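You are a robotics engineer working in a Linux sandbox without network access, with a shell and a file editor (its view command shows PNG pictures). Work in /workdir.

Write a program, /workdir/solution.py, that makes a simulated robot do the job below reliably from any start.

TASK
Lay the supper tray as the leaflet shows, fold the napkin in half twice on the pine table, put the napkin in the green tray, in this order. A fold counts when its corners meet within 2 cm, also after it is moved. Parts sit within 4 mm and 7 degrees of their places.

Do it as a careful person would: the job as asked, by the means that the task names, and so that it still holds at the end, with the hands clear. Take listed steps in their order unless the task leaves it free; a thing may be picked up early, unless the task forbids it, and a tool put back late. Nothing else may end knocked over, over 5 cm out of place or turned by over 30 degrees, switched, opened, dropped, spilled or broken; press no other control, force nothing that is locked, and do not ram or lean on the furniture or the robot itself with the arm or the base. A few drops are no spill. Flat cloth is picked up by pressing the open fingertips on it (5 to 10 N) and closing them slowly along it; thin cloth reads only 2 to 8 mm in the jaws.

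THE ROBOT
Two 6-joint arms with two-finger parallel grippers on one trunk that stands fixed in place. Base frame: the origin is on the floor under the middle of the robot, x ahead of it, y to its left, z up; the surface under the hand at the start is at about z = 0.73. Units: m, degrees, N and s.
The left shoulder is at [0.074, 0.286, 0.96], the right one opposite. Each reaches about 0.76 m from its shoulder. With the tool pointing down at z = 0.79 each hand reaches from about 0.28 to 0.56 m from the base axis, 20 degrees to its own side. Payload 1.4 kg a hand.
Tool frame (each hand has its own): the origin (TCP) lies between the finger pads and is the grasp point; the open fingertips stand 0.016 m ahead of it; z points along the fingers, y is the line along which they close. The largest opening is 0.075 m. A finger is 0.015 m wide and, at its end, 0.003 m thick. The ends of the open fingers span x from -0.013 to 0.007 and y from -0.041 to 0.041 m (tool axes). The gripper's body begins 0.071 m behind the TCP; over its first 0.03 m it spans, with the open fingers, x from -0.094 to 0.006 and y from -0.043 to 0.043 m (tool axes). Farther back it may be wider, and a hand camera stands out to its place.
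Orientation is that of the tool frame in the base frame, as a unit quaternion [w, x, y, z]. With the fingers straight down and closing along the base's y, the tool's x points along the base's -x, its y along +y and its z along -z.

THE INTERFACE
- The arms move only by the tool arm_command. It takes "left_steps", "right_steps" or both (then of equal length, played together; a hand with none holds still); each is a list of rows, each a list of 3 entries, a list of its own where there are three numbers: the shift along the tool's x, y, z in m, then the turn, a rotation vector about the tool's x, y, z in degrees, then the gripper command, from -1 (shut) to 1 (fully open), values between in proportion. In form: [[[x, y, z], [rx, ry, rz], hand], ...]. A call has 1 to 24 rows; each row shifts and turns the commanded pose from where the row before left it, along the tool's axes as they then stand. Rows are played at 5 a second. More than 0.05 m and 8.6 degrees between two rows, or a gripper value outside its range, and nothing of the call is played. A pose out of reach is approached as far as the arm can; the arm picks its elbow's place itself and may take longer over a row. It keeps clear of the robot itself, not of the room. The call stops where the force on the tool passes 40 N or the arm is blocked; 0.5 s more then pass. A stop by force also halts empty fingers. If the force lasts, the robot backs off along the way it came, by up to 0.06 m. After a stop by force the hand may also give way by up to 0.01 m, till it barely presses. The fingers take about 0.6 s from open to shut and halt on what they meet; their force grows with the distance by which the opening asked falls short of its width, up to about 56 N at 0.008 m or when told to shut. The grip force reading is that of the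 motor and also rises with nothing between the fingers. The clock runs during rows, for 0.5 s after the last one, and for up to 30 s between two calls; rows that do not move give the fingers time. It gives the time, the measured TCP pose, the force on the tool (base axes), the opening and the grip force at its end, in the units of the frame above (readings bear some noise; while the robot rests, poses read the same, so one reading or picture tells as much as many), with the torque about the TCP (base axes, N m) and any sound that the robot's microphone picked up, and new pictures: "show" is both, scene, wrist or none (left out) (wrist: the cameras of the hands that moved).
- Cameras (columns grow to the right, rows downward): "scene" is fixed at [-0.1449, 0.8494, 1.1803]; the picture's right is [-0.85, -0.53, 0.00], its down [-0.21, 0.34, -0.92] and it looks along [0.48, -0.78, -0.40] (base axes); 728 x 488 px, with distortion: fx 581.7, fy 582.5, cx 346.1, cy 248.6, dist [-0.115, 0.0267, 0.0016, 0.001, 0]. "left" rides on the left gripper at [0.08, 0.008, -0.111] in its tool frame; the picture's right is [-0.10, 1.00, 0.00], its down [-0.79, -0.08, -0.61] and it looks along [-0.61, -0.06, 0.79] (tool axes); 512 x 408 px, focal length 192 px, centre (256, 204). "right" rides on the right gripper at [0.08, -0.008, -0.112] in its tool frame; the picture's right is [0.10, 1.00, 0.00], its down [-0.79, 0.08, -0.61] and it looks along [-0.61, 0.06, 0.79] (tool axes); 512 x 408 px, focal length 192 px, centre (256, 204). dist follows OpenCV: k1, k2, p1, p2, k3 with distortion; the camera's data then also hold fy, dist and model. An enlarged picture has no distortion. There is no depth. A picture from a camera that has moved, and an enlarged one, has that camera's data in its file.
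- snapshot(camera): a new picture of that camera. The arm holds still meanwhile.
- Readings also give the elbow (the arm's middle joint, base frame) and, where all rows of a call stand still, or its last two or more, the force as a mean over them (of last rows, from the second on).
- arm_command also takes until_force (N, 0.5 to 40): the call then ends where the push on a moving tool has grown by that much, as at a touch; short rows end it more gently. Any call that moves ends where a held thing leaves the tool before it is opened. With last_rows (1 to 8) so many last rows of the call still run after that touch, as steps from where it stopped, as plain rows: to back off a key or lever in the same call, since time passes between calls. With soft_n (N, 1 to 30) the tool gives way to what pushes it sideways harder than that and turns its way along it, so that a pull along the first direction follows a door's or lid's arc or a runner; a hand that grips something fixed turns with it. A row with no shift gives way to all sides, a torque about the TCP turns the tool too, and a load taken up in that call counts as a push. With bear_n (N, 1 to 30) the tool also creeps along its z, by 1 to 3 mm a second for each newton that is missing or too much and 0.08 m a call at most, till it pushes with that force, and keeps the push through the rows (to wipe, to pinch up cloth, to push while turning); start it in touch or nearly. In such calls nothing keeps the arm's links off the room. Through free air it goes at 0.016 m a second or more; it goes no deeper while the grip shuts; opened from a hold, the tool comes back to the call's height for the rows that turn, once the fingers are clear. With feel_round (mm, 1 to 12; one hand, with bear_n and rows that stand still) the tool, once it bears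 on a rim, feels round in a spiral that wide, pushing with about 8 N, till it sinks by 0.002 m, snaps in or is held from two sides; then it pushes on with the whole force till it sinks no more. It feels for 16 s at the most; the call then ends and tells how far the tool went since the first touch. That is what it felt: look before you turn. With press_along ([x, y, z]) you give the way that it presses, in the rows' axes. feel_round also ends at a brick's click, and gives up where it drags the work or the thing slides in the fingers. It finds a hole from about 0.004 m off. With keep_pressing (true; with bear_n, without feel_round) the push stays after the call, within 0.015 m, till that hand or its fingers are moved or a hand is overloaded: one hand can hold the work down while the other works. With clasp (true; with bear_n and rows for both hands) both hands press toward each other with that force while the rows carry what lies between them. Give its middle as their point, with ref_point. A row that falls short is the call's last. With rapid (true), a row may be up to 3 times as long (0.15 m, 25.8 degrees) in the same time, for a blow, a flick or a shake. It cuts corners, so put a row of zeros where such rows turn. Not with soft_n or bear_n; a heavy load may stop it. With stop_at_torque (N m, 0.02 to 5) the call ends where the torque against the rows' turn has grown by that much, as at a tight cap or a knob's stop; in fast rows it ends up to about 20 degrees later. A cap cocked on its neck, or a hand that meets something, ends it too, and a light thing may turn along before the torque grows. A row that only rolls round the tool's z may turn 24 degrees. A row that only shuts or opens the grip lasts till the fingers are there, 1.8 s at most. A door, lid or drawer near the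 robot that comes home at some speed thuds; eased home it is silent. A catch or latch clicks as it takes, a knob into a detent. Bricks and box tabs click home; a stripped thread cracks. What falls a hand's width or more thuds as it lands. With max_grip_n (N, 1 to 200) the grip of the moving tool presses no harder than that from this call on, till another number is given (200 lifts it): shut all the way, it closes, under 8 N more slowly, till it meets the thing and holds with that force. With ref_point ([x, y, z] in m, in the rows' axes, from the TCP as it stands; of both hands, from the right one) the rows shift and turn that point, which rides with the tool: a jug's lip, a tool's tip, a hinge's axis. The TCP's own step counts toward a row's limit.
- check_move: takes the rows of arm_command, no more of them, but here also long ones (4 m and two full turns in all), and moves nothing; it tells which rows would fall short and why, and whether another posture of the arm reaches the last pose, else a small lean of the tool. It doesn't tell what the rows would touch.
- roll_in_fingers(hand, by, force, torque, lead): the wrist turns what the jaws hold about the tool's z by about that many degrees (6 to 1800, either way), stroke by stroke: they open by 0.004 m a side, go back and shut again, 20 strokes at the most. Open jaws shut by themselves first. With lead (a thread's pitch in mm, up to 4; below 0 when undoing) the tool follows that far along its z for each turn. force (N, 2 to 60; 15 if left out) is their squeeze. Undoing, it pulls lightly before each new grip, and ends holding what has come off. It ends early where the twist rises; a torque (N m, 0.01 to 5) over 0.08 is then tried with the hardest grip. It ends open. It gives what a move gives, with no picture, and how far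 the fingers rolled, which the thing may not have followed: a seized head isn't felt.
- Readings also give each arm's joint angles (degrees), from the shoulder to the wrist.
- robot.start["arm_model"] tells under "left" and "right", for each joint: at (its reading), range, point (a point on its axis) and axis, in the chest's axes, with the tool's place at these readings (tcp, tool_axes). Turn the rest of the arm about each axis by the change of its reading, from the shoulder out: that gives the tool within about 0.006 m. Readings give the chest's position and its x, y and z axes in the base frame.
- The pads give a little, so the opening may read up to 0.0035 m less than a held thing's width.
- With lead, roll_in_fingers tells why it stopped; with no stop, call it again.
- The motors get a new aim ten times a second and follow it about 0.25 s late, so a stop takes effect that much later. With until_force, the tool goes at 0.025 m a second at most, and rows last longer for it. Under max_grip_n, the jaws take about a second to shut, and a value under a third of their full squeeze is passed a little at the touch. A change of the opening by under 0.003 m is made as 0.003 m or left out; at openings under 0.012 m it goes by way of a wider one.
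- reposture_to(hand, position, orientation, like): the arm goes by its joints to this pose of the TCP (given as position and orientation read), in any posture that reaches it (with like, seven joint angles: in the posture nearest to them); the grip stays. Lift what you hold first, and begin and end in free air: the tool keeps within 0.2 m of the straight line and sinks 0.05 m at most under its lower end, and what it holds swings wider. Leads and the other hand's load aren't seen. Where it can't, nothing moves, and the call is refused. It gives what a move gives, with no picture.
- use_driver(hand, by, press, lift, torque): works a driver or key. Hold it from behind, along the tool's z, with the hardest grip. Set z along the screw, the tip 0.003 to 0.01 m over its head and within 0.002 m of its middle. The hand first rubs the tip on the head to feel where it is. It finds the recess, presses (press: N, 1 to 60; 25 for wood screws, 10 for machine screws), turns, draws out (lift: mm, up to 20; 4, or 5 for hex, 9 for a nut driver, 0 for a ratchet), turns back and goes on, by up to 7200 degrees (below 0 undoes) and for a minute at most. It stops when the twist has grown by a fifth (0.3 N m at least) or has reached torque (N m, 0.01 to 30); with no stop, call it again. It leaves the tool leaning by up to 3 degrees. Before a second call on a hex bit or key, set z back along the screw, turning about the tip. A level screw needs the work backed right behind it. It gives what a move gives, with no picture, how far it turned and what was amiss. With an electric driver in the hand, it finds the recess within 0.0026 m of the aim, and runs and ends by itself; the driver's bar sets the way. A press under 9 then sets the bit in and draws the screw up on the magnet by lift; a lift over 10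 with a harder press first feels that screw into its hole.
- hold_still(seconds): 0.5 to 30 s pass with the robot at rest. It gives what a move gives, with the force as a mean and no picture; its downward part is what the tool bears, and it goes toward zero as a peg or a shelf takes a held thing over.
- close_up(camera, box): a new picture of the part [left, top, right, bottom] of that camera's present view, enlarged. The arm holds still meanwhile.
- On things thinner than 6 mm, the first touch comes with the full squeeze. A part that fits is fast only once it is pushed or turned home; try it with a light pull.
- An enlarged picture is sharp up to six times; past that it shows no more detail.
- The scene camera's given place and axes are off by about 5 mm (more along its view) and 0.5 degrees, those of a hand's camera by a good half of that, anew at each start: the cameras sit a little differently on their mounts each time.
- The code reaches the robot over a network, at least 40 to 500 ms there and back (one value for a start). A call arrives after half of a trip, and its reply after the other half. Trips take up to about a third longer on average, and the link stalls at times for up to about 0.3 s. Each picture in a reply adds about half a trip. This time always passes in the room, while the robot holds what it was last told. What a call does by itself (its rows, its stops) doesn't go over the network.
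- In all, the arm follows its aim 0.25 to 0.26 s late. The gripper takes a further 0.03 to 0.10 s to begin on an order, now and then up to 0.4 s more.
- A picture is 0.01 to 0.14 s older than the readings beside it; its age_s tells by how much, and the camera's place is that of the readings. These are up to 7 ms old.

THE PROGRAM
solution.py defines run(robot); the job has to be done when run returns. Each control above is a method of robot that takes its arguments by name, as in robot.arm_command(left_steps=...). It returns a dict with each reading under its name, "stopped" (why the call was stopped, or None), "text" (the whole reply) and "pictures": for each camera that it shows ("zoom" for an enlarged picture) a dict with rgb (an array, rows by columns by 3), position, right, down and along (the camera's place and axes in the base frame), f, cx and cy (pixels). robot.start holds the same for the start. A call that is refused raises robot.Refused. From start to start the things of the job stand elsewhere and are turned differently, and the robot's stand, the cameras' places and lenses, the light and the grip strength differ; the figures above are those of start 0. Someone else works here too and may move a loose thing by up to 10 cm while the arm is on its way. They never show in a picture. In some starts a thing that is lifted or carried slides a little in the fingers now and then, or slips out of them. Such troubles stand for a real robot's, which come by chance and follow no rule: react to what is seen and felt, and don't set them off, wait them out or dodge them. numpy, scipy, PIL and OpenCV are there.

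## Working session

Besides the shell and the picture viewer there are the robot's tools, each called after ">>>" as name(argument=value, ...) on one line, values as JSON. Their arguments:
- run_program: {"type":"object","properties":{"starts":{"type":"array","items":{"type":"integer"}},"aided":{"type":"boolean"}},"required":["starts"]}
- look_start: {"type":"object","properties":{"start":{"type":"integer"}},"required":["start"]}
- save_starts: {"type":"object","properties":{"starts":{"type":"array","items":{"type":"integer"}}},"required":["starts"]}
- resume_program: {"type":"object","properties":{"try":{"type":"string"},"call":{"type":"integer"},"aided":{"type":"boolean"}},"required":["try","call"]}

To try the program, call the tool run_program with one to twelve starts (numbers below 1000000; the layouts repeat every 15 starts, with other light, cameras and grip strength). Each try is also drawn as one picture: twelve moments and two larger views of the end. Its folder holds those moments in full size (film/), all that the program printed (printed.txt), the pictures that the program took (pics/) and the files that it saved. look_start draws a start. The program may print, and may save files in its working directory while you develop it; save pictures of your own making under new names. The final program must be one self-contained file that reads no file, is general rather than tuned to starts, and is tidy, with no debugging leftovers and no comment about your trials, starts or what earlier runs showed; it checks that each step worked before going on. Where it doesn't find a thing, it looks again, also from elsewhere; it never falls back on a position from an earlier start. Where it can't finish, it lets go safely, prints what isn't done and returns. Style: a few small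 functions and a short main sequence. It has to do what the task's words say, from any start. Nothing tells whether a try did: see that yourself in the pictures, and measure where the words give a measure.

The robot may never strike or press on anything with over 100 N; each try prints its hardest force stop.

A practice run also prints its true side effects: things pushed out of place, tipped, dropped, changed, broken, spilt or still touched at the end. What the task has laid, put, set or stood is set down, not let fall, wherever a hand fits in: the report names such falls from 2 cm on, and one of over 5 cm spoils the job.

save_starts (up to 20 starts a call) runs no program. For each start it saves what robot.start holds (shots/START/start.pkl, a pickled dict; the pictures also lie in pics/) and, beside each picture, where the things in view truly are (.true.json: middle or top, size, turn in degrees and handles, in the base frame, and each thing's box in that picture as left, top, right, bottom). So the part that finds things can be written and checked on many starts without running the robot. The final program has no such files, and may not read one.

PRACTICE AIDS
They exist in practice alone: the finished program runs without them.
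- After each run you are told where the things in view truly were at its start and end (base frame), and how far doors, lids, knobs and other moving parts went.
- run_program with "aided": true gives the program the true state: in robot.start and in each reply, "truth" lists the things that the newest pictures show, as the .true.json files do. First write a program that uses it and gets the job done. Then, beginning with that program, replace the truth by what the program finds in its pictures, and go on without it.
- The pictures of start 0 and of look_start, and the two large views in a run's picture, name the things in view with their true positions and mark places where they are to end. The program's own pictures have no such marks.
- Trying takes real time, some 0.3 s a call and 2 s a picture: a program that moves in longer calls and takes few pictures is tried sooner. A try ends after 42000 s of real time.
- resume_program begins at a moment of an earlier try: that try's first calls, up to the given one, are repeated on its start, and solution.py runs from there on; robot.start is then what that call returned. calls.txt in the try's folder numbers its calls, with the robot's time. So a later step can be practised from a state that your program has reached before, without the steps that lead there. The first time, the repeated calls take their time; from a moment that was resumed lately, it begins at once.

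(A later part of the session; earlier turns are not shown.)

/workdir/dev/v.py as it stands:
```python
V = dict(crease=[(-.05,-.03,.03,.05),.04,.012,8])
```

```bash
cd /workdir; ls; ls runs 2>/dev/null | tail -20; cat dev/x.sh; cat dev/head.py
```

```text
dev
pics
runs
shots
solution.py
src
start0
050_start227
051_start227
052_start227
053_start227
054_start216
055_start216
056_start216
057_start216
058_start230
058_start231
058_start234
058_start235
058_start237
058_start242
058_start244
058_start245
058_start246
058_start250
058_start257
058_start259
#!/bin/bash
# x.sh exp.py 'V-dict' states...
echo "V = $2" > /workdir/dev/v.py; e=$1; shift; shift; python3 /workdir/dev/build.py $e+v.py "$@"


# ================================================================ dev harness
import sys, pickle, time, traceback, base64, zlib
np.set_printoptions(linewidth=200, suppress=True, precision=4)
A = np.array
class Rec:
    def __init__(s, robot):
        s.r = robot; s.start = robot.start; s.Refused = robot.Refused; s.log = [('start', {}, robot.start, None)]; s.last = dict(robot.start); s.arms = []; s.T = {}; s.note(robot.start); s.extra = {}; s.t0 = time.time()
    def note(s, r):
        st = [t for t in r.get('truth') or [] if t['name'] == 'long chopstick']
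        if st: s.T['sticks'] = st
        for t in r.get('truth') or []: s.T[t['name']] = t
    def state(s):
        if not s.arms: return None
        e = s.arms[0].estimate
        return pickle.dumps((e.__dict__, [{k: v for k, v in a.__dict__.items() if k not in ('robot', 'estimate', 'chain')} for a in s.arms], s.extra))
    def __getattr__(s, n):
        def f(**k):
            st = s.state()
            if time.time() - s.t0 > 2700: raise RuntimeError('wall time')
            r = getattr(s.r, n)(**k); s.last.update(r); s.note(r)
            q = dict(r); q['pictures'] = {c: {**p, 'rgb': cv2.imencode('.jpg', p['rgb'], [cv2.IMWRITE_JPEG_QUALITY, 94, cv2.IMWRITE_JPEG_SAMPLING_FACTOR, cv2.IMWRITE_JPEG_SAMPLING_FACTOR_444])[1].ravel()} for c, p in (r.get('pictures') or {}).items()}
            s.log.append((n, k, q, st))
            o = {a: b for a, b in k.items() if not a.endswith('_steps') and b != 'none'}
            if 't' in r and n != 'snapshot':
                print('#%d t=%.1f' % (len(s.log) - 1, r['t']), o or '', r.get('stopped') or '', *['%s%d %s F%s o=%.1f g=%.0f' % (h[0], len(k[h + '_steps']), np.round(r[h + '_position'], 3), r[h + '_force'], r[h + '_opening'] * 1e3, r[h + '_grip_force']) for h in HANDS if h + '_steps' in k])
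            elif n == 'check_move': 'fall short' in r['text'] and print('#%d' % (len(s.log) - 1), r['text'][:110])
            else: print('#%d' % (len(s.log) - 1), n, o)
            return r
        return f
REC = [None]
def TRACE(kind, *a):
    if kind == 'fit':
        view, name, mean, points, pixels, found, matched, res = a
        d = difference(view.arm.tool(), view.arm.tool(mean=mean)); e = view.arm.estimate
        print('   fit', view.arm.hand[0], name, len(found), int(found.sum()), int(matched), round(float(np.median(abs(res))), 2), 'arm', np.round(d[:3] * 1e3, 1), np.round(np.degrees(d[3:]), 1), 'at', np.round(e.get(name, mean)[:3], 4), np.round(np.degrees(e.get(name, mean)[3:]), 1))
    elif kind == 'final':
        for n in PLACES: print('FINAL', end=''); TRACE('error', a[0], n)
        print()
    elif kind == 'picture0': a[0].robot.snapshot(camera=a[0].hand)
    elif kind == 'arms': REC[0].arms = a[0]
    elif kind == 'picture': a[0].robot.snapshot(camera=a[0].hand); TRACE('error', *a)
    elif kind == 'error':
        arm, n = a; e = arm.estimate; T = REC[0].T
        if 'supper tray' not in T: return
        tr = T['supper tray']; W = np.linalg.inv(flat_pose(*tr['centre'][:2], TABLE, tr['yaw'] + 90)); L = np.linalg.inv(e.where('tray')) @ e.where(n)
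        h = VESSELS[n].height / 2 if n in VESSELS else 0; c = apply(L, [0, 0, h])
        t = T[n] if n in VESSELS else min(T['sticks'], key=lambda t: np.linalg.norm(apply(W, t['centre']) - c))
        print('   ERR', n, 'est-true', np.round((c - apply(W, t['centre'])) * 1e3, 1), 'true-place', np.round((apply(W, t['centre']) - PLACES[n] - UP * h) * 1e3, 1), 'tilt', round(lean_of(L), 1), t.get('tilt'), 'yaw', round(yaw_of(L[:3, 0]), 1), t.get('yaw'))
    elif kind == 'drift': print('   drift', a[0], *['%s%s' % ((d[:3] * 1e3).round(1), np.degrees(d[3:]).round(1)) for d in (difference(g, m.tool()) for m, g in a[1].items())])
    elif kind == 'tips': a[0].robot.close_up(camera=a[0].hand, box=[126, 70, 386, 278])
    elif kind == 'napkin':
        t = REC[0].T.get('napkin')
        if t: print('  napkin', a[0], t['own_corners'], t['top_z'], t['lies_open'])
    elif kind == 'corners':
        t = REC[0].T.get('napkin'); print('   corners', (a[0][:, :2] * 1e3).round().astype(int).tolist(), *[(np.array(x) * 1).tolist() for x in a[1:]])
        if t: print('  napkin seen', t['own_corners'], t['top_z'], t['lies_open'])
    elif kind == 'caught':
        T = REC[0].T
        if 'napkin' in T: g = T['green tray']; print('   NOTE caught', np.round(apply(np.linalg.inv(flat_pose(*g['centre'][:2], TABLE, g['yaw'] + 90)), T['napkin']['own_corners'][2]) * 1e3), g['centre'], g['yaw'], g.get('tilt'))
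    elif kind == 'scene': scene_zoom(*a)
    elif kind == 'truth':
        for n in a:
            t = REC[0].T.get(n)
            for t in (t if isinstance(t, list) else [t] if t else []): print('   TRUTH', n, {k: v for k, v in t.items() if k not in ('name', 'box', 'size', 'corners')})
    else: print('  ', kind, *a)
def scene_zoom(p, w):
    r = REC[0]; c = r.start['pictures']['scene']; d = A(p) - c['position']
    x, y = d @ c['right'] / (d @ c['along']), d @ c['down'] / (d @ c['along']); s = 1 + c['dist'][0] * (x * x + y * y)
    u = A([c['f'] * x * s + c['cx'], c['f'] * y * s + c['cy']]); h = w * c['f'] / np.linalg.norm(d); H, W = c['rgb'].shape[:2]
    try: r.close_up(camera='scene', box=[int(max(0, u[0] - h)), int(max(0, u[1] - h * .67)), int(min(W, u[0] + h)), int(min(H, u[1] + h * .67))])
    except r.Refused as e: print(e)
def resume(rec):
    now = rec.start; k = min(BLOBS, key=lambda k: np.linalg.norm(np.r_[now['left_position'], now['right_position']] - BLOBS[k][0]))
    start, state, T = pickle.loads(zlib.decompress(base64.b64decode(BLOBS[k][1]))); rec.start = start; rec.T = {**T, **rec.T}; rec.log[0] = ('start', {}, {**start, 'truth': list(T.values())}, None)
    e, arms_state, rec.extra = pickle.loads(state); est = Estimate(); arms = [Arm(rec, h, est) for h in HANDS]; est.__dict__.update(e)
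    for a, d in zip(arms, arms_state): a.__dict__.update(d); a.aim = a.reading; a.load = 0; a.asked = a.opening * (a.opening > .009)
    rec.arms = arms
    return arms, k
_run = globals().get('run')
def run(robot):
    sys.stdout = open('out.txt', 'w', buffering=1)
    rec = REC[0] = Rec(robot); t0 = time.time(); c0 = time.process_time()
    try: (globals().get('main') or _run)(rec)
    except Exception: traceback.print_exc(file=sys.stdout)
    finally: pickle.dump(rec.log, open('log.pkl', 'wb')); print('wall', time.time() - t0, 'cpu', time.process_time() - c0)
```

```bash
cd /workdir; for s in 244 259; do echo == $s; grep -n 'NOTE corner\|NOTE lever\|NOTE spread\|NOTE caught\|Trying\|Not done' runs/058_start$s/out.txt | cut -c1-150 | head -50; done
```

```text
== 244
122:Trying the relish dish again: the relish dish is no longer there
249:   NOTE spread [-14.  -4.   7.] gain 16 slack 0 [1, 3] 
269:   NOTE spread [-1. -9.  3.] gain 15 slack 14 [0, 2] caught
278:   NOTE corner 0 0.0
290:   NOTE corner -2.5 0.0084
292:   NOTE lever 0.5 -0.7 0.0084 [ 14. -35.   3.]
294:   NOTE caught [ -16. -103.    5.] [0.425, 0.272, 0.745] -80.0 0
295:   NOTE lever 0.7 6.2 0.0017 [ 14. -33.   3.]
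297:   NOTE caught [ -16. -103.    5.] [0.425, 0.272, 0.745] -80.0 0
298:   NOTE lever 0.7 13.3 0.0017 [ 13. -32.   3.]
300:   NOTE caught [ -16. -103.    5.] [0.425, 0.272, 0.745] -80.0 0
301:   NOTE lever 0.7 19.8 0.0017 [ 14. -30.   3.]
303:   NOTE caught [ -16. -103.    5.] [0.425, 0.272, 0.745] -80.0 0
304:   NOTE lever 0.8 25.7 0.0017 [ 13. -29.   3.]
306:   NOTE caught [ -16. -103.    5.] [0.425, 0.272, 0.745] -80.0 0
307:   NOTE lever 1 31.1 0.0017 [ 13. -28.   4.]
309:   NOTE caught [ -16. -103.    5.] [0.425, 0.272, 0.745] -80.0 0
310:   NOTE lever 1.3 37.0 0.0017 [ 13. -30.   7.]
312:   NOTE caught [ -16. -103.    5.] [0.425, 0.272, 0.745] -80.0 0
313:   NOTE lever 1.6 43.9 0.0017 [ 13. -32.  10.]
318:   NOTE caught [ -15. -103.    5.] [0.425, 0.271, 0.745] -80.0 0
326:   NOTE spread [ 18. -36.  10.] gain 165 slack 0 [1, 3] 
344:   NOTE spread [ -4. -21.   6.] gain 51 slack 25 [0, 2] caught
353:   NOTE corner 0 0.0017
355:   NOTE lever 0.5 0.0 0.0017 [ 12. -28.   3.]
357:   NOTE caught [ -15. -103.    5.] [0.425, 0.27, 0.745] -80.0 0
358:   NOTE lever 0.7 5.9 0.0017 [ 12. -28.   3.]
360:   NOTE caught [ -15. -103.    5.] [0.425, 0.27, 0.745] -80.0 0
361:   NOTE lever 0.7 11.9 0.0017 [ 12. -27.   2.]
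363:   NOTE caught [ -15. -103.    5.] [0.425, 0.27, 0.745] -80.0 0
364:   NOTE lever 0.7 17.5 0.0017 [ 12. -26.   2.]
366:   NOTE caught [ -15. -103.    5.] [0.425, 0.27, 0.745] -80.0 0
367:   NOTE lever 0.8 22.9 0.0017 [ 12. -25.   2.]
369:   NOTE caught [ -15. -103.    5.] [0.425, 0.27, 0.745] -80.0 0
370:   NOTE lever 1 28.4 0.0017 [ 12. -26.   3.]
372:   NOTE caught [ -15. -103.    5.] [0.425, 0.27, 0.745] -80.0 0
373:   NOTE lever 1.3 34.1 0.0017 [ 11. -28.   6.]
375:   NOTE caught [ -15. -103.    5.] [0.425, 0.27, 0.745] -80.0 0
376:   NOTE lever 1.6 40.5 0.0017 [ 11. -30.   9.]
378:   NOTE caught [ -15. -103.    5.] [0.425, 0.27, 0.745] -80.0 0
379:   NOTE lever 1.8 47.8 0.0017 [ 11. -30.  13.]
384:   NOTE caught [ -16. -103.    5.] [0.426, 0.269, 0.745] -80.0 0
392:   NOTE spread [ 16. -35.   7.] gain 132 slack 0 [1, 3] 
410:   NOTE spread [ -6. -15.   4.] gain 22 slack 24 [0, 2] caught
419:   NOTE corner 0 0.0043
421:   NOTE lever 0.5 0.3 0.0043 [ 11. -28.   3.]
423:   NOTE caught [ -16. -103.    5.] [0.424, 0.265, 0.745] -80.0 0
424:   NOTE lever 0.7 6.2 0.0041 [ 11. -27.   3.]
426:   NOTE caught [ -16. -103.    5.] [0.424, 0.265, 0.745] -80.0 0
427:   NOTE lever 0.7 12.1 0.0038 [ 11. -27.   3.]
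== 259
232:   NOTE spread [-17.  -1.   9.] gain 16 slack 0 [1, 3] 
250:   NOTE spread [-0. -7.  4.] gain 17 slack 15 [0, 2] caught
259:   NOTE corner 0 0.0
271:   NOTE corner -2.5 0.0016
273:   NOTE lever 0.5 -0.5 0.0016 [ 15. -36.   4.]
275:   NOTE caught [ -16. -103.    5.] [0.424, 0.273, 0.745] -80.0 0
276:   NOTE lever 0.7 6.9 0.0 [ 15. -33.   4.]
278:   NOTE caught [ -16. -103.    5.] [0.424, 0.273, 0.745] -80.0 0
279:   NOTE lever 0.7 14.2 0.0 [ 15. -32.   4.]
281:   NOTE caught [ -16. -103.    5.] [0.424, 0.273, 0.745] -80.0 0
282:   NOTE lever 0.7 20.5 0.0 [ 15. -30.   4.]
284:   NOTE caught [ -16. -103.    5.] [0.424, 0.273, 0.745] -80.0 0
285:   NOTE lever 0.8 25.9 0.0 [ 14. -27.   3.]
287:   NOTE caught [ -16. -103.    5.] [0.424, 0.273, 0.745] -80.0 0
288:   NOTE lever 1 30.8 0.0 [ 14. -27.   5.]
294:   NOTE caught [ -16. -103.    5.] [0.424, 0.274, 0.745] -80.0 0
302:   NOTE spread [  6. -21.   8.] gain 94 slack 0 [1, 3] 
322:   NOTE spread [ -6. -13.   3.] gain 17 slack 12 [0, 2] caught
331:   NOTE corner 0 0.0
343:   NOTE corner -2.5 0.0026
345:   NOTE lever 0.5 -0.1 0.0026 [ 13. -36.   4.]
347:   NOTE caught [ -16. -103.    5.] [0.425, 0.273, 0.745] -80.0 0
348:   NOTE lever 0.7 7.2 0.002 [ 13. -34.   4.]
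350:   NOTE caught [ -16. -103.    5.] [0.425, 0.273, 0.745] -80.0 0
351:   NOTE lever 0.7 14.4 0.0018 [ 13. -32.   4.]
353:   NOTE caught [ -16. -103.    5.] [0.425, 0.273, 0.745] -80.0 0
354:   NOTE lever 0.7 21.3 0.0016 [ 13. -31.   4.]
356:   NOTE caught [ -16. -103.    5.] [0.425, 0.273, 0.745] -80.0 0
357:   NOTE lever 0.8 27.2 0.0016 [ 13. -28.   3.]
359:   NOTE caught [ -16. -103.    5.] [0.425, 0.273, 0.745] -80.0 0
360:   NOTE lever 1 32.6 0.0016 [ 12. -28.   5.]
362:   NOTE caught [ -16. -103.    5.] [0.425, 0.273, 0.745] -80.0 0
363:   NOTE lever 1.3 38.5 0.0016 [ 12. -29.   8.]
365:   NOTE caught [ -16. -103.    5.] [0.425, 0.273, 0.745] -80.0 0
366:   NOTE lever 1.6 45.4 0.0016 [ 12. -31.  11.]
371:   NOTE caught [ -16. -103.    5.] [0.425, 0.273, 0.745] -80.0 0
379:   NOTE spread [ 13. -32.   6.] gain 123 slack 0 [1, 3] 
397:   NOTE spread [ -8. -20.   4.] gain 34 slack 14 [0, 2] caught
406:   NOTE corner 0 0.002
408:   NOTE lever 0.5 -0.3 0.002 [ 10. -25.   3.]
410:   NOTE caught [ -16. -103.    5.] [0.425, 0.273, 0.745] -80.0 0
411:   NOTE lever 0.7 5.0 0.002 [ 10. -24.   4.]
413:   NOTE caught [ -16. -103.    5.] [0.425, 0.273, 0.745] -80.0 0
414:   NOTE lever 0.7 10.6 0.002 [  9. -25.   4.]
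416:   NOTE caught [ -16. -103.    5.] [0.425, 0.273, 0.745] -80.0 0
417:   NOTE lever 0.7 15.7 0.002 [ 10. -23.   3.]
419:   NOTE caught [ -16. -103.    5.] [0.425, 0.273, 0.745] -80.0 0
420:   NOTE lever 0.8 20.3 0.002 [ 10. -23.   4.]
422:   NOTE caught [ -16. -102.    5.] [0.425, 0.272, 0.745] -80.0 0
423:   NOTE lever 1 25.4 0.002 [ 10. -24.   4.]
```

```bash
cd /workdir; cat src/d_moving.py src/e_survey.py; cat dev/show2.py dev/seq.py dev/tips.py dev/off.py
```

```text
# ---------------------------------------------------------------- moving

PLAY = np.radians(0.45)    # how far a joint at rest may lag behind its command


def row(begin, end, opening):
    step = np.linalg.inv(begin) @ end
    return [step[:3, 3].tolist(), np.degrees(turn_of(step[:3, :3])).tolist(),
            float(np.clip(2 * opening / WIDE - 1, -1, 1))]


def allowed(arm, path, opening):
    """Whether the arm can pass through these poses, with a little to spare toward the robot's body."""
    if min(map(arm.room, path)) < 1:
        return False
    readings = [arm.aim] + [arm.reading_for(shifted(target, (-0.005, 0, 0))) for target in path]
    steps = [row(a, b, opening) for a, b in zip(readings, readings[1:])]
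    return "fall short" not in arm.robot.check_move(**{arm.hand + "_steps": steps})["text"]


def play(rows, show="none", **options):
    """Send each arm's rows of (reading, opening); the reply to the last call."""
    count = max(map(len, rows.values()))
    for first in range(0, count, 24):
        steps = {}
        for arm, own in rows.items():
            for reading, arm.asked in own[first:first + 24]:
                reading = arm.drawn_in(reading)
                steps.setdefault(arm.hand + "_steps", []).append(row(arm.aim, reading, arm.asked))
                arm.aim = reading
        reply = arm.robot.arm_command(**steps, show=show if first + 24 >= count else "none", **options)
        reply["stopped"] = reply["stopped"] or next((key for key in reply if "out of reach" in key), None)
        for arm in rows:
            arm.read(reply)
            jacobian = arm.chain.forward(arm.joints)[1]
            lag = np.clip(np.linalg.pinv(jacobian) @ difference(arm.reading, arm.aim), -PLAY, PLAY)
            if reply["stopped"]:
                arm.aim, arm.load = arm.reading, 0.0
            elif not arm.load:
                arm.aim = advanced(arm.reading, jacobian @ lag)
        if reply["stopped"]:
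            break
    return reply


def move(paths, step=0.03, opening=None, **options):
    """Lead each arm through its poses, the arms in step with each other; the opening is for the last leg."""
    rows, stations = {arm: [(arm.aim, None)] for arm in paths}, list(zip(*paths.values()))
    for targets in stations:
        for arm, target in zip(paths, targets):
            arm.check_reach(target)
        legs = {arm: (rows[arm][-1][0], difference(rows[arm][-1][0], arm.reading_for(target)))
                for arm, target in zip(paths, targets)}
        count = 1 + int(max(max(np.linalg.norm(way[:3]) / step, np.linalg.norm(way[3:]) / 0.14)
                            for _, way in legs.values()))
        for arm, (begin, way) in legs.items():
            jaws = opening if opening is not None and targets is stations[-1] else arm.asked
            rows[arm] += [(advanced(begin, way * (i + 1) / count), jaws) for i in range(count)]
    settling = 3 if "show" in options else 0    # a picture is older than its readings
    reply = play({arm: own[1:] + settling * own[-1:] for arm, own in rows.items()}, **options)
    if reply["stopped"] and "until_force" not in options:
        raise Failed(f"a move was stopped: {reply['stopped']}")
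    return reply


def grip(arms, opening, count=1, **options):
    return play({arm: [(arm.aim, value) for value in np.linspace(arm.asked, opening, count + 1)[1:]]
                 for arm in arms}, **options)


def holding(arm):
    return arm.asked < 0.001 < arm.opening


def steer(targets):
    """A short move, reckoned from where the hands have got to, which makes up for the joints' friction."""
    errors = {arm: difference(arm.tool(), target) for arm, target in targets.items()}
    count = 1 + int(max(np.linalg.norm(error * [1, 1, 1, 0.1, 0.1, 0.1]) for error in errors.values()) / 0.007)
    reply = play({arm: [(advanced(arm.aim, error * (i + 1) / count), arm.asked) for i in range(count)]
                  for arm, error in errors.items()})
    TRACE("steer", *[np.round(difference(t, a.tool())[:3] * 1e3, 1) for a, t in targets.items()])  # DEV
    if reply["stopped"]:
        raise Failed(f"a move was stopped: {reply['stopped']}")


def glance(arm, around=None):
    """A new picture from this hand: all of its view, or enlarged to just hold the points."""
    if around is None:
        return View(arm, arm.robot.snapshot(camera=arm.hand)["pictures"][arm.hand])
    lens = arm.robot.start["pictures"][arm.hand]
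    size = np.array(lens["rgb"].shape[1::-1])
    local = apply(np.linalg.inv(arm.tool() @ arm.camera_in_tool()), around)
    pixels = lens["f"] * local[:, :2] / np.maximum(local[:, 2:], 1e-3) + [lens["cx"], lens["cy"]]
    low = np.clip(pixels.min(axis=0), 0, size - 64)
    box = np.r_[low, np.clip(pixels.max(axis=0), low + 64, size)]
    return View(arm, arm.robot.close_up(camera=arm.hand, box=[int(v) for v in box])["pictures"]["zoom"])


# ---------------------------------------------------------------- looking round

# Poses (x, y, z, yaw, tilt, roll) of the left and the right hand, well above all that stands on the table.
LOOKOUTS = [
    ((0.33, 0.28, 0.93, 0, -5, 0), (0.30, -0.28, 0.93, 0, -5, 0)),
    ((0.38, 0.28, 0.90, 70, 5, 0), (0.36, -0.20, 0.88, -75, 10, 0)),
    ((0.35, -0.08, 0.90, -5, -5, -20), (0.45, -0.32, 0.93, 0, 0, 0)),
    ((0.40, 0.28, 0.88, -75, 15, 0), (0.38, -0.30, 0.88, 70, 15, 0)),
]
ON_TABLE = [0.05, 0.05, 1e-4, 1e-4, 1e-4, 0.2]    # how uncertain the place and the turn of a tray are at first
TRAYS = {"tray": ("red", TRAY_HALF, 0.008), "green tray": ("green", (GREEN_HALF, GREEN_HALF), 0.02)}


def lookout(x, y, z, *angles):
    return pose((x, y, z), pointing(*angles))


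def find_tray(view, name, known):
    """Search the whole view for one of the trays; if its place is known, this tells the arm's errors."""
    estimate, (colour, half, height) = view.arm.estimate, TRAYS[name]
    masks = from_above(view, TABLE + height)
    score, x, y, yaw = best_match(masks[colour], ~masks[colour], masks["seen"], [rectangle(*half)], range(-40, 45, 8))
    TRACE("find", name, np.round([score, x, y, yaw], 3))  # DEV
    if score < 0.5:
        return False
    before = estimate.mean.copy(), estimate.cov.copy(), dict(estimate.slots)
    if not known:
        estimate.put(name, flat_pose(x, y, TABLE, yaw), ON_TABLE)
    middle = view.pixels((x, y, TABLE))
    mean, _ = estimate.solve(lambda m: (view.pixels(estimate.get(name, m)[:3], view.camera(m)) - middle) / 4,
                             [view.arm.hand, name], estimate.mean, 99)
    if (known and fit(view, name, 0.014, mean=mean)) or fit(view, name, 0.025, mean=mean):
        return True
    estimate.mean, estimate.cov, estimate.slots = before
    return False


def find_wall(view):
    """Where the table ends to the right of the tray, counted from the tray's middle."""
    estimate, masks = view.arm.estimate, from_above(view)
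    x, y = estimate.get("tray")[:2]
    rows, ys = np.abs(GRID[:, 0, 0] - x - 0.15) < 0.2, GRID[0, :, 1]
    bare = masks["wood"][rows].sum(axis=0) <= 0.25 * masks["seen"][rows].sum(axis=0)
    wall = ys[bare & (ys < y - TRAY_HALF[1] - 0.02)].max()
    TRACE("wall", wall - y)  # DEV
    return wall - y


def overview(arms):
    """The colour masks of the whole table, each half as the hand above it sees it."""
    estimate = arms[0].estimate
    x = max(estimate.get("tray")[0] - 0.02, 0.27)
    y = (estimate.get("tray")[1] + estimate.get("green tray")[1]) / 2
    reply = move({arm: [lookout(x, y + 0.15 * arm.side, 1.03, -8 * arm.side, 15)] for arm in arms},
                 step=0.04, opening=WIDE, show="wrist")
    views = [View(arm, reply["pictures"][arm.hand]) for arm in arms]
    for view, (nearer, farther) in zip(views[::-1], itertools.permutations(TRAYS)):
        if not fit(view, nearer, 0.012):
            find_tray(view, nearer, False)
        fit(view, farther, 0.012)
    left, right = map(from_above, views)
    on_left = left["seen"] & ((GRID[..., 1] > y) | ~right["seen"])
    return {name: np.where(on_left, left[name], right[name]) for name in left if name != "rgb"}


def find_obstacles(estimate, masks):
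    """Find the chopsticks' stand by its dark rails, and the leaflet by its lower edge."""
    ahead, left = np.moveaxis(GRID - estimate.get("tray")[:2], -1, 0)
    dark = masks["brown"] & (left > TRAY_HALF[1] + 0.01) & (ahead < 0.2)
    rails = [rectangle(0.014, 0.06), *(rectangle(0.035, 0.006) + (0, y) for y in (-0.063, 0.063))]
    score, x, y, yaw = best_match(dark, ~dark, masks["seen"], rails, range(-40, 41, 4))
    TRACE("stand", np.round([score, x, y, yaw], 3))  # DEV
    if score > 0.25:
        estimate.put("stand", flat_pose(x, y, TABLE, yaw), [0.01] * 6)
    paper = ndimage.binary_opening(masks["white"], iterations=3) & (ahead > 0.2)
    foot = paper & np.roll(masks["wood"] | masks["cloth"], 7, axis=0)
    depth, width = BOXES["leaflet"].half
    score, x, y, yaw = best_match(foot, ~foot, masks["seen"], [rectangle(0.005, width)], range(-30, 31, 2))
    TRACE("leaflet", np.round([score, x, y, yaw], 3))  # DEV
    if score > 0.25:
        estimate.put("leaflet", flat_pose(x, y, TABLE, yaw) @ pose((depth - 0.007, 0, 0)), [0.01] * 6)


def survey(arms):
    """Look at the trays from several sides, which finds them and tells the arms' errors."""
    reply, known, walls, views = arms[0].robot.start, set(), [], {arm: [] for arm in arms}
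    for poses in [None] + LOOKOUTS:
        if poses:
            reply = move({arm: [lookout(*p)] for arm, p in zip(arms, poses)}, show="wrist")
        for arm, nearest in zip(arms[::-1], TRAYS):
            view = View(arm, reply["pictures"][arm.hand])
            views[arm].append(view)
            for name in dict.fromkeys([nearest, "tray"]):
                if (name == nearest or name in known) and find_tray(view, name, name in known):
                    known.add(name)
            if nearest == "tray" and "tray" in known:
                walls.append(find_wall(view))
    for arm in arms:
        view = View(arm, reply["pictures"][arm.hand])
        view.rgb = np.mean([v.rgb for v in views[arm]], axis=0)
        fit_fingers(view)
    if len(known) < len(TRAYS):
        raise Failed("the trays were not found")
    arm.estimate.reset("wall", arm.estimate.get("tray")[1] + np.median(walls), [0.01])
    find_obstacles(arm.estimate, overview(arms))


import sys,pickle,cv2
from mont import mont
# show2.py cols scale run:i,j,a-b[cam] ...
ims=[];lab=[]
for a in sys.argv[3:]:
    run,idx=a.split(':'); log=pickle.load(open('/workdir/runs/'+run.replace('_','_start')+'/log.pkl','rb'))
    for t in idx.split(','):
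        cam=t[-1] if t[-1].isalpha() else ''; t=t.rstrip('lrs'); lo,hi=(t.split('-')*2)[:2]
        for i in range(int(lo),min(int(hi)+1,len(log))):
            for c,p in (log[i][2].get('pictures') or {}).items():
                c=log[i][1].get('camera',c)
                if cam and c[0]!=cam: continue
                im=p['rgb']; im=(cv2.imdecode(im,1) if im.ndim==1 else im)[...,::-1]
                f=min(512/im.shape[1],408/im.shape[0])
                if f<1: im=cv2.resize(im,None,fx=f,fy=f,interpolation=cv2.INTER_AREA)
                ims.append(im);lab.append(f'{run.split("_")[1]}:{i}{c[0]}')
cv2.imwrite('/workdir/dev/m1.jpg',mont(ims,int(sys.argv[1]),float(sys.argv[2]),lab))
# seq.py run scale -> montage of scene zooms and right snapshots after each RESULT
import sys,pickle,cv2,numpy as np
from mont import mont
rows=[];lab=[];n=0
cams=sys.argv[3] if len(sys.argv)>3 else 'sr'
for run in sys.argv[1].split(','):
    log=pickle.load(open('/workdir/runs/'+run.replace('_','_start')+'/log.pkl','rb'))
    idx=[i for i,e in enumerate(log) if e[0]=='close_up' and e[1]['camera']!='right']
    for c in cams:
        for i in idx:
            p=log[i][2]['pictures']['zoom'] if c=='s' else log[i+1][2]['pictures']['right']
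            im=cv2.imdecode(p['rgb'],1)[...,::-1]
            if c=='r': im=im[0:300,56:456]
            rows.append(cv2.resize(im,(400,280),interpolation=cv2.INTER_AREA)); lab.append(f'{run}:{i}')
    n=len(idx)
cv2.imwrite('/workdir/dev/m1.jpg',mont(rows,int(sys.argv[4]) if len(sys.argv)>4 else 4,float(sys.argv[2]),lab))
"""tips.py RUNGLOB marker offsets cols [box]: crops of the k-th last 'tips' close-ups before each marker line"""
import sys,glob,re,pickle,cv2
from mont import mont
ims=[];lab=[]
box=eval(sys.argv[5]) if len(sys.argv)>5 else (.2,.2,.85,.8)
for g in sys.argv[1].split(','):
  for d in sorted(glob.glob('/workdir/runs/'+g.replace('_','_start'))):
    txt=open(d+'/out.txt').read(); log=None
    for m in re.finditer(sys.argv[2],txt):
        log=log or pickle.load(open(d+'/log.pkl','rb'))
        cs=[int(c) for c in re.findall(r'^#(\d+) close_up',txt[:m.start()],re.M)]
        h=re.findall(r'HELD (.*)',txt[:m.start()])[-1]
        for k in eval(sys.argv[3]+','):
            im=cv2.imdecode(log[cs[-k]][2]['pictures']['zoom']['rgb'],1)[...,::-1]; H,W=im.shape[:2]
            im=im[int(box[1]*H):int(box[3]*H),int(box[0]*W):int(box[2]*W)]; f=(1900//int(sys.argv[4]))/im.shape[1]
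            ims.append(cv2.resize(im,None,fx=f,fy=f,interpolation=cv2.INTER_AREA)); lab.append('%s:%d %s'%(d.split('start')[-1],cs[-k],h))
cv2.imwrite('/workdir/dev/m1.jpg',mont(ims,int(sys.argv[4]),1,lab))
"""offline helpers: exec the sources, draw fits"""
import glob,pickle,sys,time,json
from mont import mont
SHOWN=[];VERB=[True]
def TRACE(kind,*a):
    if kind=='fit':
        view,name,mean,points,pixels,found,matched,res=a
        TRACE.last=(name,len(found),int(found.sum()),int(matched),round(float(np.median(abs(res))),2))
        if VERB[0]: print('   fit',*TRACE.last)
        if not hasattr(view,'im'): view.im=cv2.resize(np.uint8(np.clip(view.rgb[...,::-1],0,255)),None,fx=2,fy=2,interpolation=cv2.INTER_CUBIC); SHOWN.append(view.im)
        u=view.pixels(apply(view.arm.estimate.where(name,mean),points),view.camera(mean))
        for p,q,f in zip(u,pixels,found):
            cv2.circle(view.im,tuple(np.int32(p*2+1).tolist()),2 if view.f<250 else 5,(255,255,0) if f else (255,0,255),-1)
            if f: cv2.circle(view.im,tuple(np.int32(q*2+1).tolist()),1,(0,0,255),-1)
    elif VERB[0]: print('  ',kind,*a)
for f in sorted(glob.glob('/workdir/src/*.py')): exec(compile(open(f).read(),f,'exec'))
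np.set_printoptions(linewidth=200,suppress=True,precision=4)
A=np.array
def load(run):
    log=pickle.load(open('/workdir/runs/'+run+'/log.pkl','rb'))
    for l in log:
        for p in (l[2].get('pictures') or {}).values():
            if p['rgb'].ndim==1: p['rgb']=cv2.imdecode(p['rgb'],1)
    return log
def arm_str(a):
    e=a.estimate.get(a.hand); return ' '.join(str(np.round(v,1)) for v in(np.degrees(e[:6]),e[6:9]*1e3,e[9:12]*1e3,e[12:15]*1e3,np.degrees(e[15:])))
class Replay:
    class Refused(Exception): pass
    def __init__(s,log): s.log=log; s.i=0; s.start=log[0][2]
    def __getattr__(s,n):
        def f(**k):
            s.i+=1; assert s.log[s.i][0]==n,(s.i,n,s.log[s.i][0]); return s.log[s.i][2]
        return f
def at_call(log,i):
    """arms in the state before call i, then having read its reply"""
    e,st,extra=pickle.loads(log[i][3]); est=Estimate(); r=Replay(log); r.i=i; arms={h:Arm(r,h,est) for h in HANDS}; est.__dict__.update(e)
    for a,d in zip(arms.values(),st):
        a.__dict__.update(d)
        if a.hand+'_position' in log[i][2]: a.read(log[i][2])
    return arms
def view_at(log,i,h=None):
    arms=at_call(log,i); h=log[i][1].get('camera',h); P=log[i][2]['pictures']
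    return View(arms[h],P.get('zoom') or P[h])
def truth_at(log,i):
    T={}
    for l in log[:i+1]:
        st=[t for t in l[2].get('truth') or [] if t['name']=='long chopstick']
        if st: T['sticks']=st
        for t in l[2].get('truth') or []: T[t['name']]=t
    return T
```

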